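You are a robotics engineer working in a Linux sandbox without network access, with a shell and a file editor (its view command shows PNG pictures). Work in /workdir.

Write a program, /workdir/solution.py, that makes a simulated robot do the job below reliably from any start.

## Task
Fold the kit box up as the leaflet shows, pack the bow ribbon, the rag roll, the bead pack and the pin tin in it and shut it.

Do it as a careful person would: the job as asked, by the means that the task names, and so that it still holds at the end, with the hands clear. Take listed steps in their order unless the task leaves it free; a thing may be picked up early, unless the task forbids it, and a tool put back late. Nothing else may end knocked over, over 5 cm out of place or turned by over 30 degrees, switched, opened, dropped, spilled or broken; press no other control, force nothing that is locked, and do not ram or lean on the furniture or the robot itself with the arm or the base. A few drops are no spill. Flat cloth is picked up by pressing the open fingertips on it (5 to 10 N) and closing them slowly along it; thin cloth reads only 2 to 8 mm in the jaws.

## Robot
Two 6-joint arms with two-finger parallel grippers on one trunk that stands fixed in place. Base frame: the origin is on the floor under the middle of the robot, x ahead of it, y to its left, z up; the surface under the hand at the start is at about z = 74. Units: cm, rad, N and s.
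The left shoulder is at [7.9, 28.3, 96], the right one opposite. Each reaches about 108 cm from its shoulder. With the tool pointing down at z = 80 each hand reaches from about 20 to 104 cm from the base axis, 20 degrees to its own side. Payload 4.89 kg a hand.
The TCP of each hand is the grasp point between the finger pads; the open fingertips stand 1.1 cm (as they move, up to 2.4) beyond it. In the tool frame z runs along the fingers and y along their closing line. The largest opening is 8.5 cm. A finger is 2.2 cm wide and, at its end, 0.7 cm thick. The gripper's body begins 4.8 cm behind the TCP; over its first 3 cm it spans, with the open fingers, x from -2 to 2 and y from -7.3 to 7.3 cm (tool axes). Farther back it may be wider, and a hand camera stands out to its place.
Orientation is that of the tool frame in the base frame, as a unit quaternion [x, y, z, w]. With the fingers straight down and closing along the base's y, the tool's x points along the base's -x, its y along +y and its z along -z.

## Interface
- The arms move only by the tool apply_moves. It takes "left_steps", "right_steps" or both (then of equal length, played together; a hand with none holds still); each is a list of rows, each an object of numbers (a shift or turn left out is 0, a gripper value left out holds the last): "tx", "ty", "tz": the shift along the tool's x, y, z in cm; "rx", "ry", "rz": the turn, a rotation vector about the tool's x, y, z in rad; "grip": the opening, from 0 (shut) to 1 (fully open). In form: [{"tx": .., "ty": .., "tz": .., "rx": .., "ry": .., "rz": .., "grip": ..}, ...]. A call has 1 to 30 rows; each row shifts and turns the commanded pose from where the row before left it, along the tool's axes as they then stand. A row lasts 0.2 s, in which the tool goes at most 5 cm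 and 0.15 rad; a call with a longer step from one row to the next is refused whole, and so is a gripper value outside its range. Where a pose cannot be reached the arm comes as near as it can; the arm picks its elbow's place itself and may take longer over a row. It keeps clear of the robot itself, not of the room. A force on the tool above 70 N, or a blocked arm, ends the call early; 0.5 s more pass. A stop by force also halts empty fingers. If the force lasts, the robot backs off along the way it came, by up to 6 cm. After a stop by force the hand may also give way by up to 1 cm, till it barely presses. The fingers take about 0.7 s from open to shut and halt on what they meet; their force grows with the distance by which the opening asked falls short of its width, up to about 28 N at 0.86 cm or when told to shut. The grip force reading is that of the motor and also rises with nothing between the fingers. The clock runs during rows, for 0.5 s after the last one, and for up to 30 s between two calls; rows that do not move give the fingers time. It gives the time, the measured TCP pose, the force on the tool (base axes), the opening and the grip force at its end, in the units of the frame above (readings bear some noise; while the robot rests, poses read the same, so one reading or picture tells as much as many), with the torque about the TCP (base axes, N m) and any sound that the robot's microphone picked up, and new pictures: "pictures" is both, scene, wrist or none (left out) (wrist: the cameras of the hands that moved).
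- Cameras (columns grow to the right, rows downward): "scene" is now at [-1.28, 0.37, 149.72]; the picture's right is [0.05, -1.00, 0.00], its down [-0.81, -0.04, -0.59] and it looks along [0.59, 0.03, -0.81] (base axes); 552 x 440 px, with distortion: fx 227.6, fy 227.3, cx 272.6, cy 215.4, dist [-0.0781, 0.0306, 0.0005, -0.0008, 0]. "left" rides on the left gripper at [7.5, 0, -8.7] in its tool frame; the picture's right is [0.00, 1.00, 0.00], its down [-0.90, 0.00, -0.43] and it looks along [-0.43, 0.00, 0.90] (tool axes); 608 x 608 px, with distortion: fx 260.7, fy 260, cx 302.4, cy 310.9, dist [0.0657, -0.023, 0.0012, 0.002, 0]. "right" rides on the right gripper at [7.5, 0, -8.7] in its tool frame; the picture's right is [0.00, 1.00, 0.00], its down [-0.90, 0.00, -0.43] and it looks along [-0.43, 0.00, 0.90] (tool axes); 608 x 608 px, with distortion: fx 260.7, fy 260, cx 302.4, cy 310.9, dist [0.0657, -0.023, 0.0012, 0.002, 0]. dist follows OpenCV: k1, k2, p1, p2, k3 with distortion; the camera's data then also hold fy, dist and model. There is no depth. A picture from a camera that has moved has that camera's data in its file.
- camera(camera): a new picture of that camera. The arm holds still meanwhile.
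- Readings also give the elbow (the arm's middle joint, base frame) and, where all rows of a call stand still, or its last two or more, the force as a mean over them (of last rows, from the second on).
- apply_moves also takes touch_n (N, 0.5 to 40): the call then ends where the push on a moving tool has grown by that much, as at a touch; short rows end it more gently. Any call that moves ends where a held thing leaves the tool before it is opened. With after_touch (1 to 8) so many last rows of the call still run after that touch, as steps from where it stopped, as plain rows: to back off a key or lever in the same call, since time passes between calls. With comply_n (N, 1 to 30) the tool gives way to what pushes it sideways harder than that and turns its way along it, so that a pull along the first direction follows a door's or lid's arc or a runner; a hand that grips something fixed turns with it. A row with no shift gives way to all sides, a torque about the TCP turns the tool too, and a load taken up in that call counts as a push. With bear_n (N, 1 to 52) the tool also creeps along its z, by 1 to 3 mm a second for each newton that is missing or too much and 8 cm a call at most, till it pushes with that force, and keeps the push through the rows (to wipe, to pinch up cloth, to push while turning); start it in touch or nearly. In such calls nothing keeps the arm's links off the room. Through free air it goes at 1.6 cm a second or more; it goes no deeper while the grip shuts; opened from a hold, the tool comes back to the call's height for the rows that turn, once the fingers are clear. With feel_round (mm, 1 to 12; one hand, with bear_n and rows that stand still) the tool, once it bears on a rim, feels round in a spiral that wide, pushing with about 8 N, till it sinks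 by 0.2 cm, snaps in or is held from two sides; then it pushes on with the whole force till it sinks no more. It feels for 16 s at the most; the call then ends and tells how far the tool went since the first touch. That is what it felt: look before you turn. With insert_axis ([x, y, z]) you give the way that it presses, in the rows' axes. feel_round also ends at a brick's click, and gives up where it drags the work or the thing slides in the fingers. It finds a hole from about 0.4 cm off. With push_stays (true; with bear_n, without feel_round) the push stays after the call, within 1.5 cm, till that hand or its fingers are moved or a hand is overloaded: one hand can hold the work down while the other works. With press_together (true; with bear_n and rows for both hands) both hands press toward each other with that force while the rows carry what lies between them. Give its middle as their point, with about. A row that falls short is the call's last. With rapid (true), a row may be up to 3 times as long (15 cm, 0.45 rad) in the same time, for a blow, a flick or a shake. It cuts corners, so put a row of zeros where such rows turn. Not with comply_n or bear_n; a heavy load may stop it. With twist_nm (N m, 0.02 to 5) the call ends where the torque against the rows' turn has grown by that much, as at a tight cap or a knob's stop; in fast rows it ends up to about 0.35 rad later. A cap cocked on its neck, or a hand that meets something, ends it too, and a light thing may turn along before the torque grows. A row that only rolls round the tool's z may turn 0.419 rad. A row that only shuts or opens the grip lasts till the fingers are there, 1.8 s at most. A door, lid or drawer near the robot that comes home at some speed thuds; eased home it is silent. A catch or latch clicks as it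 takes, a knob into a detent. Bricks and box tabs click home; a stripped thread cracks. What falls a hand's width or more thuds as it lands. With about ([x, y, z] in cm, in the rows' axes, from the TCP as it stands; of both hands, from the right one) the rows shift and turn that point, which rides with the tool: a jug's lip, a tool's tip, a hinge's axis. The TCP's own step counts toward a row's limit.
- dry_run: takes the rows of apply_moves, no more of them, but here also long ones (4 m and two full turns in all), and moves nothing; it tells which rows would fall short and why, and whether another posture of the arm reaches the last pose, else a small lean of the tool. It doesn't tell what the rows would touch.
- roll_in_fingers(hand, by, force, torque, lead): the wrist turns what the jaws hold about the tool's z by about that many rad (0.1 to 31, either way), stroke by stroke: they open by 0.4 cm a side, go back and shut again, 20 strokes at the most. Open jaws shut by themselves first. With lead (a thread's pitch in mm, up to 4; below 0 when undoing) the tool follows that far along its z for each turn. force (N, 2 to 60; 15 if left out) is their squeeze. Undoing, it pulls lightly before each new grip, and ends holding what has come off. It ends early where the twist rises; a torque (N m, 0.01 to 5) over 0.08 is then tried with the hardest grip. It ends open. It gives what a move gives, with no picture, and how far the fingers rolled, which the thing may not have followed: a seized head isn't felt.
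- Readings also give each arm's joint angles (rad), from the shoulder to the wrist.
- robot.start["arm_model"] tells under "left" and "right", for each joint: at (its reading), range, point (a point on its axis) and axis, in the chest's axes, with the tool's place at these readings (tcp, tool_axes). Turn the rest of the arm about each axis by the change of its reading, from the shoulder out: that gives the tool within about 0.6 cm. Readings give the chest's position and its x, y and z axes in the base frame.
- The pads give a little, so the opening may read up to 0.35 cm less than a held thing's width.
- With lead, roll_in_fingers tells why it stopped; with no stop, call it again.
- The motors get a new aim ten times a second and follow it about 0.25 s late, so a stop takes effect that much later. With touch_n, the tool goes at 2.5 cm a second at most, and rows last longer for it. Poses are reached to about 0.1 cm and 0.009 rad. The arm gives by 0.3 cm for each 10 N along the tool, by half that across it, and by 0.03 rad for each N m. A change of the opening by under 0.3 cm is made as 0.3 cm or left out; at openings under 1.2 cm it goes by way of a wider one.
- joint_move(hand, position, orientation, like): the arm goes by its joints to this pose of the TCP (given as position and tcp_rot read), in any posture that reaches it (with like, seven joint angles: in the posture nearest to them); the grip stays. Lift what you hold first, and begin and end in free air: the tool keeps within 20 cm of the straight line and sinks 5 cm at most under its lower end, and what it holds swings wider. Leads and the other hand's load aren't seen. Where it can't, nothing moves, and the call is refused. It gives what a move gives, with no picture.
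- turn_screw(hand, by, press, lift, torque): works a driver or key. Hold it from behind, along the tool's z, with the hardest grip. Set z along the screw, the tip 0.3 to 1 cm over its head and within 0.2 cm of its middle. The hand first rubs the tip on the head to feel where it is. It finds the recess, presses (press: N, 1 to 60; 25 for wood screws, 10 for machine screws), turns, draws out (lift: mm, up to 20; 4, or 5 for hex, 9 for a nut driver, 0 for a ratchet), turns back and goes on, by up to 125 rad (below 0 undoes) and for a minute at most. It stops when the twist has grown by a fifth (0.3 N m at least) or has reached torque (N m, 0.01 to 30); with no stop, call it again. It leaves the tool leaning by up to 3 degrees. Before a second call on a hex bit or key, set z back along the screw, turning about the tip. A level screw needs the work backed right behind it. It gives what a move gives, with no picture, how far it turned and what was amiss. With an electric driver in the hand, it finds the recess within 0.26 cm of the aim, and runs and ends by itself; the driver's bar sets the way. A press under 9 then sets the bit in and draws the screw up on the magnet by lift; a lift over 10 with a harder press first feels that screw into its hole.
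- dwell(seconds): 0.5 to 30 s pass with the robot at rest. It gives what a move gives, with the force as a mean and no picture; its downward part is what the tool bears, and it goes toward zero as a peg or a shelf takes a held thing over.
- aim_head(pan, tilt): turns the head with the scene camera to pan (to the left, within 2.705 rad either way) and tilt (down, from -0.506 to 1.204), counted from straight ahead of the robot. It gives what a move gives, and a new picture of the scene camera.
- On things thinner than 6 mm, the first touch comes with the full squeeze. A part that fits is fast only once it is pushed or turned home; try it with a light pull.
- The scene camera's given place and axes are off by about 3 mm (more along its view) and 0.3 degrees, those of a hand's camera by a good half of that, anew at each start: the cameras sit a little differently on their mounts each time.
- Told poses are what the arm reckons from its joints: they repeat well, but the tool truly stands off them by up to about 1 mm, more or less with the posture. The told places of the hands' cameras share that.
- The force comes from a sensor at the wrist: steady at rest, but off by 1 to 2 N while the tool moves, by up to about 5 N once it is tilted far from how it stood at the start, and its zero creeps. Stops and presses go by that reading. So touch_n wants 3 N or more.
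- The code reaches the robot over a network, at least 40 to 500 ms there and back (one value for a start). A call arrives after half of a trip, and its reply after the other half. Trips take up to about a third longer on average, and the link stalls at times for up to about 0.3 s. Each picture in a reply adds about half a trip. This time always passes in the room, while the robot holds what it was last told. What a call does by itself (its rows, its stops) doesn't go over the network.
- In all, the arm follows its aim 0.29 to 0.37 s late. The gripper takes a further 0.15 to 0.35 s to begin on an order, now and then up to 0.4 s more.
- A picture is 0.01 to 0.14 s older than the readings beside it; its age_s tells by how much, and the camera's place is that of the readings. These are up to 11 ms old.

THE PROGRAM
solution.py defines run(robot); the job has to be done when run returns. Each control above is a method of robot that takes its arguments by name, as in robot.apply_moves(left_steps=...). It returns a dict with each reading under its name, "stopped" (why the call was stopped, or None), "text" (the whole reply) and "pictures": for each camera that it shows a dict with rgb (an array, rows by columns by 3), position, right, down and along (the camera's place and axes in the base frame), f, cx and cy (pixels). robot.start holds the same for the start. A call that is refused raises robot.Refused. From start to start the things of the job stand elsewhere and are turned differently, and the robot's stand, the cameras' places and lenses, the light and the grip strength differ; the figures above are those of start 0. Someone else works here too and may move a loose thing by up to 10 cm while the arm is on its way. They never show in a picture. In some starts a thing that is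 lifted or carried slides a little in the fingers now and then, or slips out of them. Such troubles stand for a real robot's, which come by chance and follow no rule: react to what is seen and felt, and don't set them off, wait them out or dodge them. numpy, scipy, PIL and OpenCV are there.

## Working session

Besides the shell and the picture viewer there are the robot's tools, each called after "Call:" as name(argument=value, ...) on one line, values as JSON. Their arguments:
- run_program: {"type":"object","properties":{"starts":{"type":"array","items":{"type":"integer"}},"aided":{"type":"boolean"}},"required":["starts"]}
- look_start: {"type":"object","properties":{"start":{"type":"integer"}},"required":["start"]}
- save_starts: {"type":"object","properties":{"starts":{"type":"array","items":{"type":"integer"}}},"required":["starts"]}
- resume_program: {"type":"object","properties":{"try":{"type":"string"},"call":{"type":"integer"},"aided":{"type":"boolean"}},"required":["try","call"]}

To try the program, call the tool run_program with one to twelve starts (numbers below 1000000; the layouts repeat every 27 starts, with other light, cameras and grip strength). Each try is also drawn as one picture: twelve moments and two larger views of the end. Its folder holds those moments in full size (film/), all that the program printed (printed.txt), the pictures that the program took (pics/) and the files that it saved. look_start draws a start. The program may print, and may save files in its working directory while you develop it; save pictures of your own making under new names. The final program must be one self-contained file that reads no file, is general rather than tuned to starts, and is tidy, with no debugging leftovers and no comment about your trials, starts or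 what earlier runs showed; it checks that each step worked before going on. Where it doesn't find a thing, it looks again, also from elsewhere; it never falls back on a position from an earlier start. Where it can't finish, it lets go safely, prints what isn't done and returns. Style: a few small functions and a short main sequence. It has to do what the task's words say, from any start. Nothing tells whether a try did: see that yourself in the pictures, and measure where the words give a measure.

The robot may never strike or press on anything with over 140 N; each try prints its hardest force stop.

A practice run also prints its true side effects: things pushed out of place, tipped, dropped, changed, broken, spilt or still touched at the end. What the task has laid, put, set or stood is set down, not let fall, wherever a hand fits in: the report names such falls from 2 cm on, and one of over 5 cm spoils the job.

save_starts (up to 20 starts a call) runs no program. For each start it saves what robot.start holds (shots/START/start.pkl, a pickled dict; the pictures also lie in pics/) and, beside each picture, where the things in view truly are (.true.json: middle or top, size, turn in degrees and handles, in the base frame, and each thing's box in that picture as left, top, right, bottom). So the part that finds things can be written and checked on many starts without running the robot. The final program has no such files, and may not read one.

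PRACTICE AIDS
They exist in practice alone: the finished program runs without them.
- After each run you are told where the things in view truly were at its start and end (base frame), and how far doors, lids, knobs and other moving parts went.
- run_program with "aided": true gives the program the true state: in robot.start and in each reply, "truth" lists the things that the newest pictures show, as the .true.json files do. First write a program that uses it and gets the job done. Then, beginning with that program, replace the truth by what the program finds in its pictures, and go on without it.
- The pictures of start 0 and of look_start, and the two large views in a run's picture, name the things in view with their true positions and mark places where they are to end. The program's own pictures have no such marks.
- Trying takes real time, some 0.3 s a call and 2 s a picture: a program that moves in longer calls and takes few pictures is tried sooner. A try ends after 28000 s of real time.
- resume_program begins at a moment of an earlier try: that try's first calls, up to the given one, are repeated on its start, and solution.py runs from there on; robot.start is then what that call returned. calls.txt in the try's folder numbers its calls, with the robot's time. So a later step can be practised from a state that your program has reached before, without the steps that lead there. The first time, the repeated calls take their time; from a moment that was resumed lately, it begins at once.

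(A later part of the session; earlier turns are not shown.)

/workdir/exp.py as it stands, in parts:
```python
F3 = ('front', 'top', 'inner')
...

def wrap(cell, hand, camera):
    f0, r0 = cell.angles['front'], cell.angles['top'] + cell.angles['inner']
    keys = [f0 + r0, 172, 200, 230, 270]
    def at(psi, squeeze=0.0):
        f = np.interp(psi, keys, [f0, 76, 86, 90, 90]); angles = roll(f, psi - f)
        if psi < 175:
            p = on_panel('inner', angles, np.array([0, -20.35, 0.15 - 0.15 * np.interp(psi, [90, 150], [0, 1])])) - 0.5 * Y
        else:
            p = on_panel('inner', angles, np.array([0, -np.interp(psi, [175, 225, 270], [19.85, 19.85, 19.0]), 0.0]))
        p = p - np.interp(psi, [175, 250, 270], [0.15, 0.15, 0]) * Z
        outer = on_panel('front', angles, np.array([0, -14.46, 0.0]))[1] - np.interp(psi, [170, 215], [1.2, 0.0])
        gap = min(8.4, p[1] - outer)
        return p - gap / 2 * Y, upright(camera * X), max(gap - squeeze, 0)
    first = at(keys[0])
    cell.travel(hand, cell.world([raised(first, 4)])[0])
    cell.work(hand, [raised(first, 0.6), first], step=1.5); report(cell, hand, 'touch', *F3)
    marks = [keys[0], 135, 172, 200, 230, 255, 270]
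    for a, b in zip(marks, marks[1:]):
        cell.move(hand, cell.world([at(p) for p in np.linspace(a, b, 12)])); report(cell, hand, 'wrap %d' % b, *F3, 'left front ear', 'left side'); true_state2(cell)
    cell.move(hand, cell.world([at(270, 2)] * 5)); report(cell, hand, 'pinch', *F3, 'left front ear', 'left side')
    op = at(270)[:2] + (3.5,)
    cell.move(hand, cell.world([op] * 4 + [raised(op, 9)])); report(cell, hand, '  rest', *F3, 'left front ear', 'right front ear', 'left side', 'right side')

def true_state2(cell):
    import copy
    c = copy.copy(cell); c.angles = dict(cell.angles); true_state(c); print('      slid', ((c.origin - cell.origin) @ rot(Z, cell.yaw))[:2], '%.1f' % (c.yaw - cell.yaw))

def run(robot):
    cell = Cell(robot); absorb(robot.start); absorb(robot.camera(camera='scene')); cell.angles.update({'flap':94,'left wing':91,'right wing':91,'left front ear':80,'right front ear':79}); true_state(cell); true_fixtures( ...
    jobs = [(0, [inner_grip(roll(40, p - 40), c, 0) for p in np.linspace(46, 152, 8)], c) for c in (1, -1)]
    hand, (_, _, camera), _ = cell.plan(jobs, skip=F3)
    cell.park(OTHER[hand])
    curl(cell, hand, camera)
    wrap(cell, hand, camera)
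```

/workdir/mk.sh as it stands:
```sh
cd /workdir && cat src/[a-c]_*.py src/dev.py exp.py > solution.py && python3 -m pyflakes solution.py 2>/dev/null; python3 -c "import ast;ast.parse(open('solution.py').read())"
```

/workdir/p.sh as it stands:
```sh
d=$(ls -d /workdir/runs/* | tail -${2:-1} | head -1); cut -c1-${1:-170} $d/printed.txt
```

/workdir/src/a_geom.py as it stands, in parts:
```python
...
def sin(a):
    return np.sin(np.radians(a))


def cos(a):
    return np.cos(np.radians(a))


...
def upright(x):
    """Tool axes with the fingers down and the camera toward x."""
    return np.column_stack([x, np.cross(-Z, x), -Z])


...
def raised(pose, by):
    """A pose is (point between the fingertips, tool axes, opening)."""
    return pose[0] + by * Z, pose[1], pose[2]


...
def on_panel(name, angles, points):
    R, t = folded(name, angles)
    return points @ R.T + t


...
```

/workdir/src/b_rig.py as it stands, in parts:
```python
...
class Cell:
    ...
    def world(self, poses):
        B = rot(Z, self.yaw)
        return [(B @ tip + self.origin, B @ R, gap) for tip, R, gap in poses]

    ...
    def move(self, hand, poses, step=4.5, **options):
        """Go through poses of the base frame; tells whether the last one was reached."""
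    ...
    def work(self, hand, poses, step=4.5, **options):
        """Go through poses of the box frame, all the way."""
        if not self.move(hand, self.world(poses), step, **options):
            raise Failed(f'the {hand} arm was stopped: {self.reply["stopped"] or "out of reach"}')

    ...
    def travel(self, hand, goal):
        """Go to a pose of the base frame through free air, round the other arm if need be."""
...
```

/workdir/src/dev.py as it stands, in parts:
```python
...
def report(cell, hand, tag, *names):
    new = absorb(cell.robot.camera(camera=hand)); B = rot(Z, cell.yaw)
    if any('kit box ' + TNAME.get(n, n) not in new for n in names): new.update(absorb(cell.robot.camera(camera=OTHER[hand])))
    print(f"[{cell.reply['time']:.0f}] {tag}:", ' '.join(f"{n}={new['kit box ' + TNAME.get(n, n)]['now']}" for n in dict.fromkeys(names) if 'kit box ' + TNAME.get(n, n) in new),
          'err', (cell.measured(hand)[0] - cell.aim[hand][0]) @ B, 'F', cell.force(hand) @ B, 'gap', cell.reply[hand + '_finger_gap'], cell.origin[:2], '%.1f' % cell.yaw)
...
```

Call:
resume_program(try="034_start14", call=203, aided=true)

```text
start 14: the program ran to its end; ended at 561 s after 35 calls; force stops 0; side effects: none; picture: runs/036_start14/film.png
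truly, at the start (base frame, cm): kit box middle [69.3, -9.6, 74.1], turned -134.0 degrees; bow ribbon middle [44.9, 9.8, 76.1], turned -54.0 degrees; kit box inside top [69.4, -9.7, 74.3], turned -134.0 degrees; rag roll middle [51.8, 14.8, 76.2], turned -54.0 degrees; bead pack middle [58.5, 19.6, 76.1], turned -54.0 degrees; pin tin middle [65.2, 24.4, 76.0], turned -54.0 degrees; kit box right front ear middle [52.0, -10.7, 74.1], turned to -0.0 degrees (shut 90.0, open 0.0); kit box right side middle [60.4, -18.8, 74.1], turned to -0.0 degrees (shut 90.0, open 0.0); kit box front wall middle [60.8, -1.4, 74.1], turned to -0.0 degrees (shut 90.0, open 0.0); kit box wall top middle [58.6, 0.7, 74.1], turned to -0.0 degrees (shut 90.0, open 0.0); kit box right back ear middle [68.9, -26.9, 74.1], turned to 0.0 degrees (shut 90.0, open 0.0); goods board middle [55.1, 17.1, 74.4], turned -54.0 degrees; kit box inner wall middle [56.5, 2.7, 74.1], turned to -0.0 degrees (shut 90.0, open 0.0); kit box back wall middle [77.8, -17.8, 74.1], turned to -0.0 degrees (shut 90.0, open 0.0); kit box left front ear middle [69.7, 7.8, 74.1], turned to -0.0 degrees (shut 90.0, open 0.0); kit box left side middle [78.2, -0.3, 74.1], turned to 0.0 degrees (shut 90.0, open 0.0)
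truly, at the end (base frame, cm): kit box middle [71.8, -14.3, 74.2], turned -132.0 degrees; bow ribbon middle [44.9, 9.8, 76.1], turned -54.0 degrees; kit box inside top [71.9, -14.4, 74.3], turned -132.0 degrees; rag roll middle [51.8, 14.8, 76.2], turned -54.0 degrees; bead pack middle [58.5, 19.6, 76.1], turned -54.0 degrees; pin tin middle [65.2, 24.4, 76.0], turned -54.0 degrees; kit box inner wall middle [61.5, -4.9, 80.4], turned to 52.0 degrees (shut 90.0, open 0.0); kit box wall top middle [61.6, -5.1, 77.5], turned to 1.4 degrees (shut 90.0, open 0.0); kit box front wall middle [63.4, -6.7, 75.7], turned to 36.8 degrees (shut 90.0, open 0.0); kit box right front ear middle [59.4, -14.0, 77.5], turned to 78.0 degrees (shut 90.0, open 0.0); kit box left front ear middle [70.4, -2.0, 77.5], turned to 80.0 degrees (shut 90.0, open 0.0); kit box right side middle [64.5, -22.4, 76.7], turned to 74.2 degrees (shut 90.0, open 0.0); kit box left side middle [79.1, -6.2, 76.7], turned to 72.6 degrees (shut 90.0, open 0.0); goods board middle [55.1, 17.1, 74.4], turned -54.0 degrees; kit box right back ear middle [73.4, -26.6, 77.5], turned to 78.0 degrees (shut 90.0, open 0.0); kit box back wall middle [80.6, -22.2, 74.2], turned to -0.2 degrees (shut 90.0, open 0.0)
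truly, parts that move: kit box right front ear turns from 90 (shut) to 0 (open) degrees: -0 at the start, -0 to 79.1 on the way, 78 at the end; kit box right side turns from 90 (shut) to 0 (open) degrees: -0 at the start, -0 to 74.3 on the way, 74.2 at the end; kit box front wall turns from 90 (shut) to 0 (open) degrees: -0 at the start, -0 to 48 on the way, 36.8 at the end; kit box wall top turns from 90 (shut) to 0 (open) degrees: -0 at the start, -0 to 14.4 on the way, 1.4 at the end; kit box right back ear turns from 90 (shut) to 0 (open) degrees: 0 at the start, 0 to 78.3 on the way, 78 at the end; kit box inner wall turns from 90 (shut) to 0 (open) degrees: -0 at the start, -0 to 98 on the way, 52 at the end; kit box back wall turns from 90 (shut) to 0 (open) degrees: -0 at the start, -0.3 to -0 on the way, -0.2 at the end; kit box left front ear turns from 90 (shut) to 0 (open) degrees: -0 at the start, -0 to 81 on the way, 80 at the end
5   1.2 ] gap 0.33 [ 67.71 -10.6 ] -132.3
[-0.04, -0.22, 0.09]
[511] curled: front=46.8 top=14.4 inner=24.9 left front ear=79.5 right front ear=77.7 err [ 0.01 -0.1   0.27] F [ 2.15 -2.37  7.6 ] gap 0.33 [ 67.71 -10.6 ] -132.3
[-0.09, 0.04, -0.06]
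[513] curled: front=45.3 top=14.3 inner=48.8 left front ear=79.5 right front ear=77.7 err [ 0.   -0.04  0.28] F [-0.71 -1.59  6.6 ] gap 0.29 [ 67.71 -10.6 ] -132.3
[-0.03, 0.22, 0.03]
[516] curled: front=43.2 top=12.9 inner=74.4 left front ear=79.4 right front ear=77.7 err [ 0.01 -0.02  0.18] F [-0.44 -0.4   5.4 ] gap 0.33 [ 67.71 -10.6 ] -132.3
[0.14, 0.34, 0.0]
[518] curled: front=42.7 top=11.2 inner=98.0 left front ear=81.0 right front ear=79.1 err [ 0.05 -0.08  0.25] F [1.47 1.06 8.2 ] gap 0.29 [ 67.71 -10.6 ] -132.3
[0.24, 0.3, 0.03]
[523]   rest: front=45.8 top=1.5 inner=52.1 err [0.06 0.06 0.04] F [-0.67  0.74 -0.8 ] gap 3.48 [ 67.71 -10.6 ] -132.3
[527] touch: front=45.8 top=1.5 inner=52.1 err [-0.03 -0.04  0.04] F [-0.48  0.38  0.2 ] gap 1.41 [ 67.89 -10.74] -132.1
[532] wrap 135: front=45.8 top=1.5 inner=52.1 left front ear=80.3 left side=72.6 err [-0.   -0.03  0.04] F [-0.47  0.52 -0.3 ] gap 4.55 [ 67.89 -10.74] -132.1
      slid [0. 0.] 0.0
[536] wrap 172: front=46.3 top=1.8 inner=57.3 left front ear=80.2 left side=72.6 err [-0.01  0.01  0.03] F [-0.22 -0.2   0.7 ] gap 6.31 [ 67.89 -10.74] -132.1
      slid [-0.02  1.06] 0.0
[540] wrap 200: front=39.3 top=1.5 inner=52.0 left front ear=80.1 left side=72.6 err [ 0.   -0.02  0.07] F [-0.34  0.23  0.2 ] gap 5.63 [ 67.89 -10.74] -132.1
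      slid [-0.03  3.75] -0.0
[545] wrap 230: front=29.2 top=1.7 inner=61.2 left front ear=80.0 left side=72.6 err [ 0.01 -0.05  0.07] F [-0.97  0.33  1.4 ] gap 3.87 [ 67.89 -10.74] -132.1
      slid [0.01 5.21] -0.0
[549] wrap 255: front=24.6 top=3.6 inner=61.8 left front ear=80.0 left side=72.6 err [-0.03  0.15  0.21] F [0.53 2.1  4.4 ] gap 2.29 [ 67.89 -10.74] -132.1
      slid [-0.02  5.37] -0.0
[554] wrap 270: front=27.5 top=12.0 inner=61.4 left front ear=80.0 left side=72.6 err [-0.06  0.12  0.48] F [1.76 1.19 9.2 ] gap 1.65 [ 67.89 -10.74] -132.1
      slid [-0.05  4.94] -0.0
[557] pinch: front=27.6 top=12.0 inner=61.4 left front ear=80.0 left side=72.6 err [-0.07  0.11  0.48] F [1.54 0.99 8.8 ] gap 1.65 [ 67.89 -10.74] -132.1
[560]   rest: front=36.8 top=1.4 inner=52.0 left front ear=80.0 right front ear=78.0 left side=72.6 right side=74.2 err [-0.   -0.01  0.03] F [-0.54  0.59 -0.6 ] gap 3.56 [ 67.89 -10.74] -132.1
```

```bash
cd /workdir; sh p.sh 230
```

```text
   plan right room 3.7
[5.72 6.9  8.07 7.91 7.74 7.57 7.39 7.22 7.05 6.88 6.69 6.46 6.24 6.05 5.9  5.77 5.69 5.65 4.79 3.56]
[508] curled: front=47.9 top=7.6 inner=8.5 left front ear=79.5 right front ear=77.7 err [-0.   -0.01  0.2 ] F [-0.19  0.5   1.2 ] gap 0.33 [ 67.71 -10.6 ] -132.3
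[-0.04, -0.22, 0.09]
[511] curled: front=46.8 top=14.4 inner=24.9 left front ear=79.5 right front ear=77.7 err [ 0.01 -0.1   0.27] F [ 2.15 -2.37  7.6 ] gap 0.33 [ 67.71 -10.6 ] -132.3
[-0.09, 0.04, -0.06]
[513] curled: front=45.3 top=14.3 inner=48.8 left front ear=79.5 right front ear=77.7 err [ 0.   -0.04  0.28] F [-0.71 -1.59  6.6 ] gap 0.29 [ 67.71 -10.6 ] -132.3
[-0.03, 0.22, 0.03]
[516] curled: front=43.2 top=12.9 inner=74.4 left front ear=79.4 right front ear=77.7 err [ 0.01 -0.02  0.18] F [-0.44 -0.4   5.4 ] gap 0.33 [ 67.71 -10.6 ] -132.3
[0.14, 0.34, 0.0]
[518] curled: front=42.7 top=11.2 inner=98.0 left front ear=81.0 right front ear=79.1 err [ 0.05 -0.08  0.25] F [1.47 1.06 8.2 ] gap 0.29 [ 67.71 -10.6 ] -132.3
[0.24, 0.3, 0.03]
[523]   rest: front=45.8 top=1.5 inner=52.1 err [0.06 0.06 0.04] F [-0.67  0.74 -0.8 ] gap 3.48 [ 67.71 -10.6 ] -132.3
[527] touch: front=45.8 top=1.5 inner=52.1 err [-0.03 -0.04  0.04] F [-0.48  0.38  0.2 ] gap 1.41 [ 67.89 -10.74] -132.1
[532] wrap 135: front=45.8 top=1.5 inner=52.1 left front ear=80.3 left side=72.6 err [-0.   -0.03  0.04] F [-0.47  0.52 -0.3 ] gap 4.55 [ 67.89 -10.74] -132.1
      slid [0. 0.] 0.0
[536] wrap 172: front=46.3 top=1.8 inner=57.3 left front ear=80.2 left side=72.6 err [-0.01  0.01  0.03] F [-0.22 -0.2   0.7 ] gap 6.31 [ 67.89 -10.74] -132.1
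      slid [-0.02  1.06] 0.0
[540] wrap 200: front=39.3 top=1.5 inner=52.0 left front ear=80.1 left side=72.6 err [ 0.   -0.02  0.07] F [-0.34  0.23  0.2 ] gap 5.63 [ 67.89 -10.74] -132.1
      slid [-0.03  3.75] -0.0
[545] wrap 230: front=29.2 top=1.7 inner=61.2 left front ear=80.0 left side=72.6 err [ 0.01 -0.05  0.07] F [-0.97  0.33  1.4 ] gap 3.87 [ 67.89 -10.74] -132.1
      slid [0.01 5.21] -0.0
[549] wrap 255: front=24.6 top=3.6 inner=61.8 left front ear=80.0 left side=72.6 err [-0.03  0.15  0.21] F [0.53 2.1  4.4 ] gap 2.29 [ 67.89 -10.74] -132.1
      slid [-0.02  5.37] -0.0
[554] wrap 270: front=27.5 top=12.0 inner=61.4 left front ear=80.0 left side=72.6 err [-0.06  0.12  0.48] F [1.76 1.19 9.2 ] gap 1.65 [ 67.89 -10.74] -132.1
      slid [-0.05  4.94] -0.0
[557] pinch: front=27.6 top=12.0 inner=61.4 left front ear=80.0 left side=72.6 err [-0.07  0.11  0.48] F [1.54 0.99 8.8 ] gap 1.65 [ 67.89 -10.74] -132.1
[560]   rest: front=36.8 top=1.4 inner=52.0 left front ear=80.0 right front ear=78.0 left side=72.6 right side=74.2 err [-0.   -0.01  0.03] F [-0.54  0.59 -0.6 ] gap 3.56 [ 67.89 -10.74] -132.1
```

```bash
cd /workdir; python3 - <<'E'
s=open('exp.py').read()
a=s.index("def wrap"); b=s.index("def true_state2")
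s=s[:a]+'''def wrap(cell, hand, camera):
    a0 = [cell.angles[n] for n in F3]
    keys = np.array([a0, [80, 10, 86], [86, 13, 106], [89, 14, 130], [90, 30, 130], [90, 90, 90]])
    def at(k, squeeze=0.0):
        angles = {n: np.interp(k, range(6), keys[:, i]) for i, n in enumerate(F3)}
        p = on_panel('inner', angles, np.array([0, np.interp(k, [0, 1, 3, 5], [-20.35, -20.35, -20.2, -18.9]), np.interp(k, [0, 0.6], [0.15, 0])]))
        p = p - np.interp(k, [0, 0.6, 1, 3], [0.35, 0.5, 0.5, 0]) * Y - np.interp(k, [0, 0.2, 4, 5], [0.05, 0.2, 0.2, 0]) * Z
        gap = min(5.5, p[1] + 9.31 + np.interp(k, [2, 3], [0.8, 0]))
        return p - gap / 2 * Y, upright(camera * X), max(gap - squeeze, 0)
    first = at(0)
    cell.travel(hand, cell.world([raised(first, 4)])[0])
    cell.work(hand, [raised(first, 0.6), first], step=1.5); report(cell, hand, 'touch', *F3)
    marks = [0, 0.3, 0.6, 1, 2, 3, 4, 5]
    for a, b in zip(marks, marks[1:]):
        cell.move(hand, cell.world([at(p) for p in np.linspace(a, b, 12)])); report(cell, hand, 'wrap %.1f' % b, *F3, 'left front ear', 'left side'); true_state2(cell)
    cell.move(hand, cell.world([at(5, 2)] * 5)); report(cell, hand, 'pinch', *F3, 'left front ear', 'left side')
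    op = at(5)[:2] + (3.5,)
    cell.move(hand, cell.world([op] * 4 + [raised(op, 9)])); report(cell, hand, '  rest', *F3, 'left front ear', 'right front ear', 'left side', 'right side')

'''+s[b:]
a=s.index("    jobs = [(0, [inner_grip")
s=s[:a]+"    wrap(cell, 'right', CAM)\n"
open('exp.py','w').write(s)
E
grep -n "camera" runs/036*/calls.txt | head -12; python3 - <<'E'
import json,glob
for f in sorted(glob.glob('/workdir/runs/036*/pics/*right.json'))[:9]:
    d=json.load(open(f)); print(f[-16:], d['position'], d['along'])
E
```

```text
7:7 21.4 s camera
9:9 24.4 s camera
12:12 32.3 s camera
14:14 35.3 s camera
17:17 45.7 s camera
19:19 49.9 s camera
21:21 55.0 s camera
24:24 63.3 s camera
26:26 67.0 s camera
31:31 80.9 s camera
33:33 84.0 s camera
36:36 91.2 s camera
s/254_right.json [48.35, -3.3, 91.34] [0.5738, 0.0626, -0.8166]
s/256_right.json [52.08, -6.71, 92.6] [0.327, 0.2885, -0.9]
s/258_right.json [56.01, -10.19, 91.81] [0.0734, 0.514, -0.8546]
s/260_right.json [59.38, -13.34, 88.99] [-0.1438, 0.7144, -0.6848]
s/262_right.json [61.82, -15.54, 84.87] [-0.3035, 0.8554, -0.4196]
s/265_right.json [55.43, -9.81, 98.16] [0.1731, 0.428, -0.887]
s/268_right.json [52.79, -7.35, 94.84] [0.2869, 0.3241, -0.9015]
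s/270_right.json [54.76, -9.09, 94.03] [0.2864, 0.3231, -0.9021]
s/272_right.json [56.36, -10.64, 91.15] [0.2918, 0.3242, -0.8998]
```

```bash
cd /workdir; sed -i 's/CAM)/1)/' exp.py; sh mk.sh; awk '$2>517 && $2<528' runs/036*/calls.txt
```

```text
216 518.4 s apply_moves
217 518.9 s camera
218 523.0 s apply_moves
219 523.4 s camera
220 525.5 s apply_moves
221 527.4 s apply_moves
222 527.8 s camera
```

Call:
resume_program(try="036_start14", call=219, aided=true)

```text
start 14: the program ran to its end; ended at 566 s after 22 calls; force stops 0; side effects: none; picture: runs/037_start14/film.png
truly, at the start (base frame, cm): kit box middle [69.3, -9.6, 74.1], turned -134.0 degrees; bow ribbon middle [44.9, 9.8, 76.1], turned -54.0 degrees; kit box inside top [69.4, -9.7, 74.3], turned -134.0 degrees; rag roll middle [51.8, 14.8, 76.2], turned -54.0 degrees; bead pack middle [58.5, 19.6, 76.1], turned -54.0 degrees; pin tin middle [65.2, 24.4, 76.0], turned -54.0 degrees; kit box right front ear middle [52.0, -10.7, 74.1], turned to -0.0 degrees (shut 90.0, open 0.0); kit box right side middle [60.4, -18.8, 74.1], turned to -0.0 degrees (shut 90.0, open 0.0); kit box front wall middle [60.8, -1.4, 74.1], turned to -0.0 degrees (shut 90.0, open 0.0); kit box wall top middle [58.6, 0.7, 74.1], turned to -0.0 degrees (shut 90.0, open 0.0); kit box right back ear middle [68.9, -26.9, 74.1], turned to 0.0 degrees (shut 90.0, open 0.0); goods board middle [55.1, 17.1, 74.4], turned -54.0 degrees; kit box inner wall middle [56.5, 2.7, 74.1], turned to -0.0 degrees (shut 90.0, open 0.0); kit box back wall middle [77.8, -17.8, 74.1], turned to -0.0 degrees (shut 90.0, open 0.0); kit box left front ear middle [69.7, 7.8, 74.1], turned to -0.0 degrees (shut 90.0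, open 0.0); kit box left side middle [78.2, -0.3, 74.1], turned to 0.0 degrees (shut 90.0, open 0.0)
truly, at the end (base frame, cm): kit box middle [67.8, -10.6, 74.2], turned -132.0 degrees; bow ribbon middle [44.9, 9.8, 76.1], turned -54.0 degrees; kit box inside top [67.9, -10.8, 74.3], turned -132.0 degrees; rag roll middle [51.8, 14.8, 76.2], turned -54.0 degrees; bead pack middle [58.5, 19.6, 76.1], turned -54.0 degrees; pin tin middle [65.2, 24.4, 76.0], turned -54.0 degrees; kit box inner wall middle [57.2, -1.0, 80.3], turned to 45.5 degrees (shut 90.0, open 0.0); kit box wall top middle [57.7, -1.4, 77.5], turned to -0.3 degrees (shut 90.0, open 0.0); kit box front wall middle [59.4, -3.1, 75.7], turned to 36.8 degrees (shut 90.0, open 0.0); kit box right front ear middle [55.4, -10.3, 77.5], turned to 78.4 degrees (shut 90.0, open 0.0); kit box left front ear middle [66.4, 1.7, 77.5], turned to 80.3 degrees (shut 90.0, open 0.0); kit box right side middle [60.5, -18.7, 76.7], turned to 74.2 degrees (shut 90.0, open 0.0); kit box left side middle [75.2, -2.5, 76.7], turned to 72.6 degrees (shut 90.0, open 0.0); kit box right back ear middle [69.3, -23.0, 77.5], turned to 78.1 degrees (shut 90.0, open 0.0); kit box back wall middle [76.6, -18.6, 74.2], turned to -0.0 degrees (shut 90.0, open 0.0); kit box left back ear middle [83.9, -10.4, 76.7], turned to -0.8 degrees (shut 90.0, open 0.0)
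truly, parts that move: kit box right front ear turns from 90 (shut) to 0 (open) degrees: -0 at the start, -0 to 79.1 on the way, 78.4 at the end; kit box right side turns from 90 (shut) to 0 (open) degrees: -0 at the start, -0 to 74.3 on the way, 74.2 at the end; kit box front wall turns from 90 (shut) to 0 (open) degrees: -0 at the start, -0 to 48 on the way, 36.8 at the end; kit box wall top turns from 90 (shut) to 0 (open) degrees: -0 at the start, -0.3 to 14.4 on the way, -0.3 at the end; kit box right back ear turns from 90 (shut) to 0 (open) degrees: 0 at the start, 0 to 78.3 on the way, 78.1 at the end; kit box inner wall turns from 90 (shut) to 0 (open) degrees: -0 at the start, -0 to 98 on the way, 45.5 at the end; kit box back wall turns from 90 (shut) to 0 (open) degrees: -0 at the start, -0 to -0 on the way, -0 at the end; kit box left front ear turns from 90 (shut) to 0 (open) degrees: -0 at the start, -0 to 81 on the way, 80.3 at the end
[528] touch: front=45.8 top=1.5 inner=52.1 err [-0.04  0.02  0.02] F [-0.69  0.46 -0.3 ] gap 0.0 [ 67.89 -10.74] -132.1
[532] wrap 0.3: front=45.8 top=1.5 inner=52.1 left front ear=80.3 left side=72.6 err [-0.04  0.04  0.06] F [-0.55  0.31 -0.2 ] gap 0.0 [ 67.89 -10.74] -132.1
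      slid [0. 0.] 0.0
[536] wrap 0.6: front=45.8 top=1.5 inner=52.1 left front ear=80.3 left side=72.6 err [-0.02  0.01  0.11] F [-0.2   0.22  0.  ] gap 2.31 [ 67.89 -10.74] -132.1
      slid [-0. -0.] 0.0
[541] wrap 1.0: front=45.8 top=1.5 inner=52.1 left front ear=80.3 left side=72.6 err [-0.03  0.03  0.07] F [-0.4   0.44  0.1 ] gap 4.73 [ 67.89 -10.74] -132.1
      slid [-0. -0.] 0.0
[545] wrap 2.0: front=40.9 top=0.9 inner=50.3 left front ear=80.3 left side=72.6 err [-0.01 -0.02 -0.05] F [-0.47  0.52  0.  ] gap 4.99 [ 67.89 -10.74] -132.1
      slid [-0.01 -0.  ] -0.0
[550] wrap 3.0: front=40.4 top=0.8 inner=49.7 left front ear=80.3 left side=72.6 err [-0.03 -0.06  0.08] F [-0.4   0.44  0.  ] gap 3.28 [ 67.89 -10.74] -132.1
      slid [-0. -0.] 0.0
[555] wrap 4.0: front=39.6 top=0.5 inner=47.5 left front ear=80.3 left side=72.6 err [-0.07 -0.04  0.04] F [-0.4   0.44 -0.5 ] gap 2.2 [ 67.89 -10.74] -132.1
      slid [-0.01 -0.  ] -0.0
[559] wrap 5.0: front=38.1 top=0.4 inner=46.9 left front ear=80.3 left side=72.6 err [-0.01  0.02  0.07] F [-0.54  0.59 -0.3 ] gap 0.99 [ 67.89 -10.74] -132.1
      slid [ 0. -0.] 0.0
[562] pinch: front=38.1 top=0.4 inner=46.9 left front ear=80.3 left side=72.6 err [ 0.06 -0.03  0.1 ] F [-0.46  0.66 -0.3 ] gap 0.0 [ 67.89 -10.74] -132.1
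[565]   rest: front=36.8 top=-0.3 inner=45.5 left front ear=80.3 right front ear=78.4 left side=72.6 right side=74.2 err [-0.01 -0.06 -0.01] F [-0.4   0.44 -0.6 ] gap 3.48 [ 67.89 -10.74] -132.1
```

```bash
cd /workdir; sh p.sh 230
```

```text
[528] touch: front=45.8 top=1.5 inner=52.1 err [-0.04  0.02  0.02] F [-0.69  0.46 -0.3 ] gap 0.0 [ 67.89 -10.74] -132.1
[532] wrap 0.3: front=45.8 top=1.5 inner=52.1 left front ear=80.3 left side=72.6 err [-0.04  0.04  0.06] F [-0.55  0.31 -0.2 ] gap 0.0 [ 67.89 -10.74] -132.1
      slid [0. 0.] 0.0
[536] wrap 0.6: front=45.8 top=1.5 inner=52.1 left front ear=80.3 left side=72.6 err [-0.02  0.01  0.11] F [-0.2   0.22  0.  ] gap 2.31 [ 67.89 -10.74] -132.1
      slid [-0. -0.] 0.0
[541] wrap 1.0: front=45.8 top=1.5 inner=52.1 left front ear=80.3 left side=72.6 err [-0.03  0.03  0.07] F [-0.4   0.44  0.1 ] gap 4.73 [ 67.89 -10.74] -132.1
      slid [-0. -0.] 0.0
[545] wrap 2.0: front=40.9 top=0.9 inner=50.3 left front ear=80.3 left side=72.6 err [-0.01 -0.02 -0.05] F [-0.47  0.52  0.  ] gap 4.99 [ 67.89 -10.74] -132.1
      slid [-0.01 -0.  ] -0.0
[550] wrap 3.0: front=40.4 top=0.8 inner=49.7 left front ear=80.3 left side=72.6 err [-0.03 -0.06  0.08] F [-0.4   0.44  0.  ] gap 3.28 [ 67.89 -10.74] -132.1
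      slid [-0. -0.] 0.0
[555] wrap 4.0: front=39.6 top=0.5 inner=47.5 left front ear=80.3 left side=72.6 err [-0.07 -0.04  0.04] F [-0.4   0.44 -0.5 ] gap 2.2 [ 67.89 -10.74] -132.1
      slid [-0.01 -0.  ] -0.0
[559] wrap 5.0: front=38.1 top=0.4 inner=46.9 left front ear=80.3 left side=72.6 err [-0.01  0.02  0.07] F [-0.54  0.59 -0.3 ] gap 0.99 [ 67.89 -10.74] -132.1
      slid [ 0. -0.] 0.0
[562] pinch: front=38.1 top=0.4 inner=46.9 left front ear=80.3 left side=72.6 err [ 0.06 -0.03  0.1 ] F [-0.46  0.66 -0.3 ] gap 0.0 [ 67.89 -10.74] -132.1
[565]   rest: front=36.8 top=-0.3 inner=45.5 left front ear=80.3 right front ear=78.4 left side=72.6 right side=74.2 err [-0.01 -0.06 -0.01] F [-0.4   0.44 -0.6 ] gap 3.48 [ 67.89 -10.74] -132.1
```

```bash
cd /workdir; python3 - <<'E'
s=open('exp.py').read()
s=s.replace("gap = min(5.5, p[1] + 9.31 + np.interp(k, [2, 3], [0.8, 0]))","gap = min(5.5, p[1] + 9.31 + np.interp(k, [2, 3], [0.8, 0])) if k > 1 else 5.5")
open('exp.py','w').write(s)
E
sh mk.sh
```

```text
(no output)
```

Call:
resume_program(try="036_start14", call=219, aided=true)

```text
start 14: the program ran to its end; ended at 565 s after 22 calls; force stops 0; side effects: none; picture: runs/038_start14/film.png
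truly, at the start (base frame, cm): kit box middle [69.3, -9.6, 74.1], turned -134.0 degrees; bow ribbon middle [44.9, 9.8, 76.1], turned -54.0 degrees; kit box inside top [69.4, -9.7, 74.3], turned -134.0 degrees; rag roll middle [51.8, 14.8, 76.2], turned -54.0 degrees; bead pack middle [58.5, 19.6, 76.1], turned -54.0 degrees; pin tin middle [65.2, 24.4, 76.0], turned -54.0 degrees; kit box right front ear middle [52.0, -10.7, 74.1], turned to -0.0 degrees (shut 90.0, open 0.0); kit box right side middle [60.4, -18.8, 74.1], turned to -0.0 degrees (shut 90.0, open 0.0); kit box front wall middle [60.8, -1.4, 74.1], turned to -0.0 degrees (shut 90.0, open 0.0); kit box wall top middle [58.6, 0.7, 74.1], turned to -0.0 degrees (shut 90.0, open 0.0); kit box right back ear middle [68.9, -26.9, 74.1], turned to 0.0 degrees (shut 90.0, open 0.0); goods board middle [55.1, 17.1, 74.4], turned -54.0 degrees; kit box inner wall middle [56.5, 2.7, 74.1], turned to -0.0 degrees (shut 90.0, open 0.0); kit box back wall middle [77.8, -17.8, 74.1], turned to -0.0 degrees (shut 90.0, open 0.0); kit box left front ear middle [69.7, 7.8, 74.1], turned to -0.0 degrees (shut 90.0, open 0.0); kit box left side middle [78.2, -0.3, 74.1], turned to 0.0 degrees (shut 90.0, open 0.0)
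truly, at the end (base frame, cm): kit box middle [71.1, -13.4, 74.2], turned -132.0 degrees; bow ribbon middle [44.9, 9.8, 76.1], turned -54.0 degrees; kit box inside top [71.2, -13.5, 74.3], turned -132.0 degrees; rag roll middle [51.8, 14.8, 76.2], turned -54.0 degrees; bead pack middle [58.5, 19.6, 76.1], turned -54.0 degrees; pin tin middle [65.2, 24.4, 76.0], turned -54.0 degrees; kit box inner wall middle [60.7, -4.0, 80.4], turned to 52.0 degrees (shut 90.0, open 0.0); kit box wall top middle [60.9, -4.2, 77.5], turned to 1.0 degrees (shut 90.0, open 0.0); kit box front wall middle [62.7, -5.8, 75.7], turned to 36.9 degrees (shut 90.0, open 0.0); kit box right front ear middle [58.6, -13.0, 77.5], turned to 78.1 degrees (shut 90.0, open 0.0); kit box left front ear middle [69.7, -1.0, 77.5], turned to 80.0 degrees (shut 90.0, open 0.0); kit box right side middle [63.8, -21.4, 76.7], turned to 74.2 degrees (shut 90.0, open 0.0); kit box left side middle [78.4, -5.2, 76.7], turned to 72.6 degrees (shut 90.0, open 0.0); kit box right back ear middle [72.6, -25.7, 77.5], turned to 78.0 degrees (shut 90.0, open 0.0); goods board middle [55.1, 17.1, 74.4], turned -54.0 degrees; kit box back wall middle [79.8, -21.3, 74.2], turned to -0.2 degrees (shut 90.0, open 0.0)
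truly, parts that move: kit box right front ear turns from 90 (shut) to 0 (open) degrees: -0 at the start, -0 to 78.4 on the way, 78.1 at the end; kit box right side turns from 90 (shut) to 0 (open) degrees: -0 at the start, -0 to 74.2 on the way, 74.2 at the end; kit box front wall turns from 90 (shut) to 0 (open) degrees: -0 at the start, -0 to 46.5 on the way, 36.9 at the end; kit box wall top turns from 90 (shut) to 0 (open) degrees: -0 at the start, -0 to 8.4 on the way, 1 at the end; kit box right back ear turns from 90 (shut) to 0 (open) degrees: 0 at the start, 0 to 78.1 on the way, 78 at the end; kit box inner wall turns from 90 (shut) to 0 (open) degrees: -0 at the start, -0 to 56.8 on the way, 52 at the end; kit box back wall turns from 90 (shut) to 0 (open) degrees: -0 at the start, -0.2 to -0 on the way, -0.2 at the end; kit box left front ear turns from 90 (shut) to 0 (open) degrees: -0 at the start, -0 to 80.3 on the way, 80 at the end
[528] touch: front=45.8 top=1.5 inner=52.1 err [-0.04  0.04 -0.  ] F [-0.19  0.5   0.3 ] gap 5.48 [ 67.89 -10.74] -132.1
[532] wrap 0.3: front=45.8 top=1.5 inner=52.1 left front ear=80.3 left side=72.6 err [-0.05  0.04  0.06] F [-0.48  0.24 -0.3 ] gap 5.48 [ 67.89 -10.74] -132.1
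      slid [0. 0.] 0.0
[537] wrap 0.6: front=45.8 top=1.5 inner=52.1 left front ear=80.3 left side=72.6 err [-0.06  0.05  0.04] F [-0.56  0.03 -0.1 ] gap 5.48 [ 67.89 -10.74] -132.1
      slid [0. 0.] 0.0
[541] wrap 1.0: front=46.5 top=1.8 inner=56.3 left front ear=80.2 left side=72.6 err [-0.08  0.03  0.03] F [-0.34  0.23  0.1 ] gap 5.52 [ 67.89 -10.74] -132.1
      slid [-0.04  2.01] 0.0
[545] wrap 2.0: front=40.4 top=1.3 inner=51.9 left front ear=80.1 left side=72.6 err [-0.04  0.02  0.08] F [-0.34  0.23  0.  ] gap 5.24 [ 67.89 -10.74] -132.1
      slid [-0.05  3.7 ] -0.1
[549] wrap 3.0: front=38.3 top=1.5 inner=53.1 left front ear=80.1 left side=72.6 err [-0.03  0.07 -0.01] F [-0.33  0.51  0.2 ] gap 3.37 [ 67.89 -10.74] -132.1
      slid [-0.06  4.83] -0.0
[554] wrap 4.0: front=38.5 top=3.1 inner=52.7 left front ear=80.1 left side=72.6 err [-0.04  0.12  0.31] F [1.88 0.76 6.3 ] gap 2.4 [ 67.89 -10.74] -132.1
      slid [-0.1   4.59] -0.0
[558] wrap 5.0: front=40.7 top=8.4 inner=52.7 left front ear=80.0 left side=72.6 err [-0.14  0.3   0.6 ] F [0.58 4.57 9.9 ] gap 2.05 [ 67.89 -10.74] -132.1
      slid [-0.2   4.13] -0.0
[561] pinch: front=40.7 top=8.4 inner=52.7 left front ear=80.0 left side=72.6 err [-0.14  0.29  0.6 ] F [ 0.96  3.56 11.7 ] gap 2.05 [ 67.89 -10.74] -132.1
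[564]   rest: front=36.9 top=1.0 inner=52.0 left front ear=80.0 right front ear=78.1 left side=72.6 right side=74.2 err [-0.07  0.05  0.08] F [-0.46  0.66 -0.6 ] gap 3.52 [ 67.89 -10.74] -132.1
```

```bash
cd /workdir; sh p.sh 230
```

```text
[528] touch: front=45.8 top=1.5 inner=52.1 err [-0.04  0.04 -0.  ] F [-0.19  0.5   0.3 ] gap 5.48 [ 67.89 -10.74] -132.1
[532] wrap 0.3: front=45.8 top=1.5 inner=52.1 left front ear=80.3 left side=72.6 err [-0.05  0.04  0.06] F [-0.48  0.24 -0.3 ] gap 5.48 [ 67.89 -10.74] -132.1
      slid [0. 0.] 0.0
[537] wrap 0.6: front=45.8 top=1.5 inner=52.1 left front ear=80.3 left side=72.6 err [-0.06  0.05  0.04] F [-0.56  0.03 -0.1 ] gap 5.48 [ 67.89 -10.74] -132.1
      slid [0. 0.] 0.0
[541] wrap 1.0: front=46.5 top=1.8 inner=56.3 left front ear=80.2 left side=72.6 err [-0.08  0.03  0.03] F [-0.34  0.23  0.1 ] gap 5.52 [ 67.89 -10.74] -132.1
      slid [-0.04  2.01] 0.0
[545] wrap 2.0: front=40.4 top=1.3 inner=51.9 left front ear=80.1 left side=72.6 err [-0.04  0.02  0.08] F [-0.34  0.23  0.  ] gap 5.24 [ 67.89 -10.74] -132.1
      slid [-0.05  3.7 ] -0.1
[549] wrap 3.0: front=38.3 top=1.5 inner=53.1 left front ear=80.1 left side=72.6 err [-0.03  0.07 -0.01] F [-0.33  0.51  0.2 ] gap 3.37 [ 67.89 -10.74] -132.1
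      slid [-0.06  4.83] -0.0
[554] wrap 4.0: front=38.5 top=3.1 inner=52.7 left front ear=80.1 left side=72.6 err [-0.04  0.12  0.31] F [1.88 0.76 6.3 ] gap 2.4 [ 67.89 -10.74] -132.1
      slid [-0.1   4.59] -0.0
[558] wrap 5.0: front=40.7 top=8.4 inner=52.7 left front ear=80.0 left side=72.6 err [-0.14  0.3   0.6 ] F [0.58 4.57 9.9 ] gap 2.05 [ 67.89 -10.74] -132.1
      slid [-0.2   4.13] -0.0
[561] pinch: front=40.7 top=8.4 inner=52.7 left front ear=80.0 left side=72.6 err [-0.14  0.29  0.6 ] F [ 0.96  3.56 11.7 ] gap 2.05 [ 67.89 -10.74] -132.1
[564]   rest: front=36.9 top=1.0 inner=52.0 left front ear=80.0 right front ear=78.1 left side=72.6 right side=74.2 err [-0.07  0.05  0.08] F [-0.46  0.66 -0.6 ] gap 3.52 [ 67.89 -10.74] -132.1
```

```bash
cd /workdir; cat > t4.py <<'E'
import numpy as np
exec(open('src/a_geom.py').read())
from scipy.optimize import fsolve
My=20.0 # N cm
def pts(f,t,i):
    a=np.array([-9.16,.15]); b=a+5.3*np.array([-cos(f),sin(f)]); c=b+.68*np.array([-cos(f+t),sin(f+t)]); d=c+5.21*np.array([-cos(f+t+i),sin(f+t+i)]); return a,b,c,d
for mu,w in ((0.42,0.3),(0.3,0.0),(0.0,0)):
  for f0,i0 in ((46,52),(46,85)):
    x=np.array([f0,0,i0],float); print('mu',mu,f0,i0)
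    for V in (0.3,0.6,1,1.5,2,2.5,3,3.3):
        H=mu*V+w
        for _ in range(400):
            P=pts(*x); M=np.array([V*(P[3][0]-p[0])+H*(P[3][1]-p[1]) for p in P[:3]])/My
            x+=0.05*(np.array([f0+46*M[0],14*M[1],i0+(46 if i0<60 else 70)*M[2]])-x)
        print('  V',V,x.round(0),P[3].round(2),M.round(2))
E
python3 t4.py
```

```text
mu 0.42 46 52
  V 0.3 [55.  2. 58.] [-10.44   9.77] [0.19 0.14 0.13]
  V 0.6 [57.  3. 61.] [-9.6   9.64] [0.25 0.21 0.2 ]
  V 1 [63.  5. 67.] [-8.13  9.23] [0.38 0.33 0.32]
  V 1.5 [74.  7. 73.] [-6.06  8.22] [0.61 0.48 0.46]
  V 2 [86.  8. 78.] [-4.35  6.86] [0.86 0.6  0.56]
  V 2.5 [97.  9. 80.] [-3.12  5.46] [1.11 0.68 0.61]
  V 3 [108.  10.  80.] [-2.25  4.16] [1.35 0.71 0.61]
  V 3.3 [114.  10.  80.] [-1.85  3.42] [1.48 0.72 0.61]
mu 0.42 46 85
  V 0.3 [54.  2. 94.] [-8.17  7.65] [0.17 0.13 0.12]
  V 0.6 [57.  3. 99.] [-7.53  7.07] [0.24 0.2  0.2 ]
  V 1 [ 61.   4. 105.] [-6.83  6.27] [0.34 0.3  0.29]
  V 1.5 [ 67.   5. 111.] [-6.21  5.34] [0.46 0.39 0.37]
  V 2 [ 73.   6. 115.] [-5.78  4.58] [0.59 0.46 0.43]
  V 2.5 [ 80.   7. 117.] [-5.39  3.96] [0.73 0.5  0.46]
  V 3 [ 87.   7. 117.] [-4.95  3.42] [0.89 0.52 0.46]
  V 3.3 [ 92.   7. 116.] [-4.64  3.1 ] [0.99 0.52 0.45]
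mu 0.3 46 52
  V 0.3 [46.  0. 54.] [-12.45   9.57] [-0.01  0.03  0.04]
  V 0.6 [46.  1. 56.] [-12.23   9.53] [-0.01  0.07  0.08]
  V 1 [47.  2. 59.] [-11.66   9.48] [0.01 0.14 0.15]
  V 1.5 [53.  4. 67.] [-9.76  9.29] [0.16 0.3  0.32]
  V 2 [69.  8. 77.] [-6.6   8.12] [0.5  0.54 0.54]
  V 2.5 [84. 10. 83.] [-4.51  6.47] [0.82 0.69 0.66]
  V 3 [97. 11. 85.] [-3.24  4.94] [1.1  0.77 0.71]
  V 3.3 [104.  11.  85.] [-2.69  4.1 ] [1.26 0.8  0.72]
mu 0.3 46 85
  V 0.3 [48.  1. 90.] [-9.27  8.01] [0.03 0.07 0.07]
  V 0.6 [50.  2. 96.] [-8.58  7.5 ] [0.08 0.15 0.16]
  V 1 [ 54.   4. 104.] [-7.71  6.65] [0.17 0.26 0.27]
  V 1.5 [ 59.   5. 113.] [-6.96  5.56] [0.29 0.39 0.4 ]
  V 2 [ 64.   7. 119.] [-6.56  4.66] [0.4  0.48 0.49]
  V 2.5 [ 69.   8. 123.] [-6.32  3.99] [0.5  0.55 0.55]
  V 3 [ 74.   8. 126.] [-6.12  3.48] [0.61 0.6  0.58]
  V 3.3 [ 77.   9. 126.] [-5.98  3.22] [0.68 0.62 0.59]
mu 0.0 46 52
  V 0.3 [43.  0. 52.] [-12.99   9.44] [-0.06  0.    0.01]
  V 0.6 [40. -0. 52.] [-13.56   9.19] [-0.13 -0.01  0.01]
  V 1 [33. -1. 50.] [-14.88   8.55] [-0.29 -0.06 -0.03]
  V 1.5 [15. -4. 41.] [-18.19   5.72] [-0.68 -0.29 -0.24]
  V 2 [-4. -8. 29.] [-20.1    1.12] [-1.09 -0.57 -0.5 ]
  V 2.5 [-17. -10.  22.] [-20.04  -2.08] [-1.36 -0.73 -0.65]
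  V 3 [-25. -12.  18.] [-19.45  -4.15] [-1.54 -0.82 -0.74]
  V 3.3 [-29. -12.  16.] [-19.04  -5.06] [-1.63 -0.86 -0.78]
mu 0.0 46 85
  V 0.3 [46.  1. 89.] [-9.63  8.1 ] [-0.01  0.05  0.06]
  V 0.6 [46.  2. 93.] [-9.27  7.74] [-0.    0.11  0.12]
  V 1 [ 47.   3. 101.] [-8.64  7.08] [0.03 0.21 0.23]
  V 1.5 [ 51.   5. 112.] [-7.83  5.96] [0.1  0.35 0.38]
  V 2 [ 54.   7. 121.] [-7.39  4.82] [0.18 0.49 0.52]
  V 2.5 [ 57.   8. 129.] [-7.31  3.92] [0.23 0.6  0.63]
  V 3 [ 58.  10. 135.] [-7.44  3.24] [0.26 0.68 0.72]
  V 3.3 [ 58.  10. 139.] [-7.57  2.92] [0.26 0.73 0.77]
```

```bash
cd /workdir; python3 - <<'E'
s=open('exp.py').read()
a=s.index("def wrap"); b=s.index("    cell.move(hand, cell.world([at(5, 2)]")
s=s[:a]+'''def wrap(cell, hand, camera):
    a0 = [cell.angles[n] for n in F3]
    keys = np.array([a0, [54, 4, 66], [70, 8, 77], [85, 11, 85], [89, 13, 106], [90, 14, 130], [90, 30, 130], [90, 90, 90]])
    def at(k, squeeze=0.0):
        angles = {n: np.interp(k, range(8), keys[:, i]) for i, n in enumerate(F3)}
        p = on_panel('inner', angles, np.array([0, np.interp(k, [0, 3, 5, 7], [-20.35, -20.35, -20.2, -18.9]), np.interp(k, [0, 2], [0.15, 0])]))
        p = p - np.interp(k, [0, 2, 3, 5], [0.35, 0.5, 0.5, 0]) * Y - np.interp(k, [0, 3, 6, 7], [0.35, 0.3, 0.2, 0]) * Z
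        gap = min(5.5, p[1] + 9.31 + np.interp(k, [4, 5], [0.8, 0])) if k > 3 else 5.5
        return p + (np.interp(k, [0, 3], [0, 0.8]) - gap / 2) * Y, upright(camera * X), max(gap - squeeze, 0)
    first = at(0)
    cell.travel(hand, cell.world([raised(first, 4)])[0])
    cell.work(hand, [raised(first, 0.9), first], step=1.5); report(cell, hand, 'touch', *F3)
    marks = [0, 0.5, 1, 2, 3, 4, 5, 6, 7]
    for a, b in zip(marks, marks[1:]):
        cell.move(hand, cell.world([at(p) for p in np.linspace(a, b, 12)])); report(cell, hand, 'wrap %.1f' % b, *F3, 'left front ear', 'left side'); true_state2(cell)
'''+s[b:].replace('at(5','at(7')
open('exp.py','w').write(s)
E
sh mk.sh
```

```text
(no output)
```

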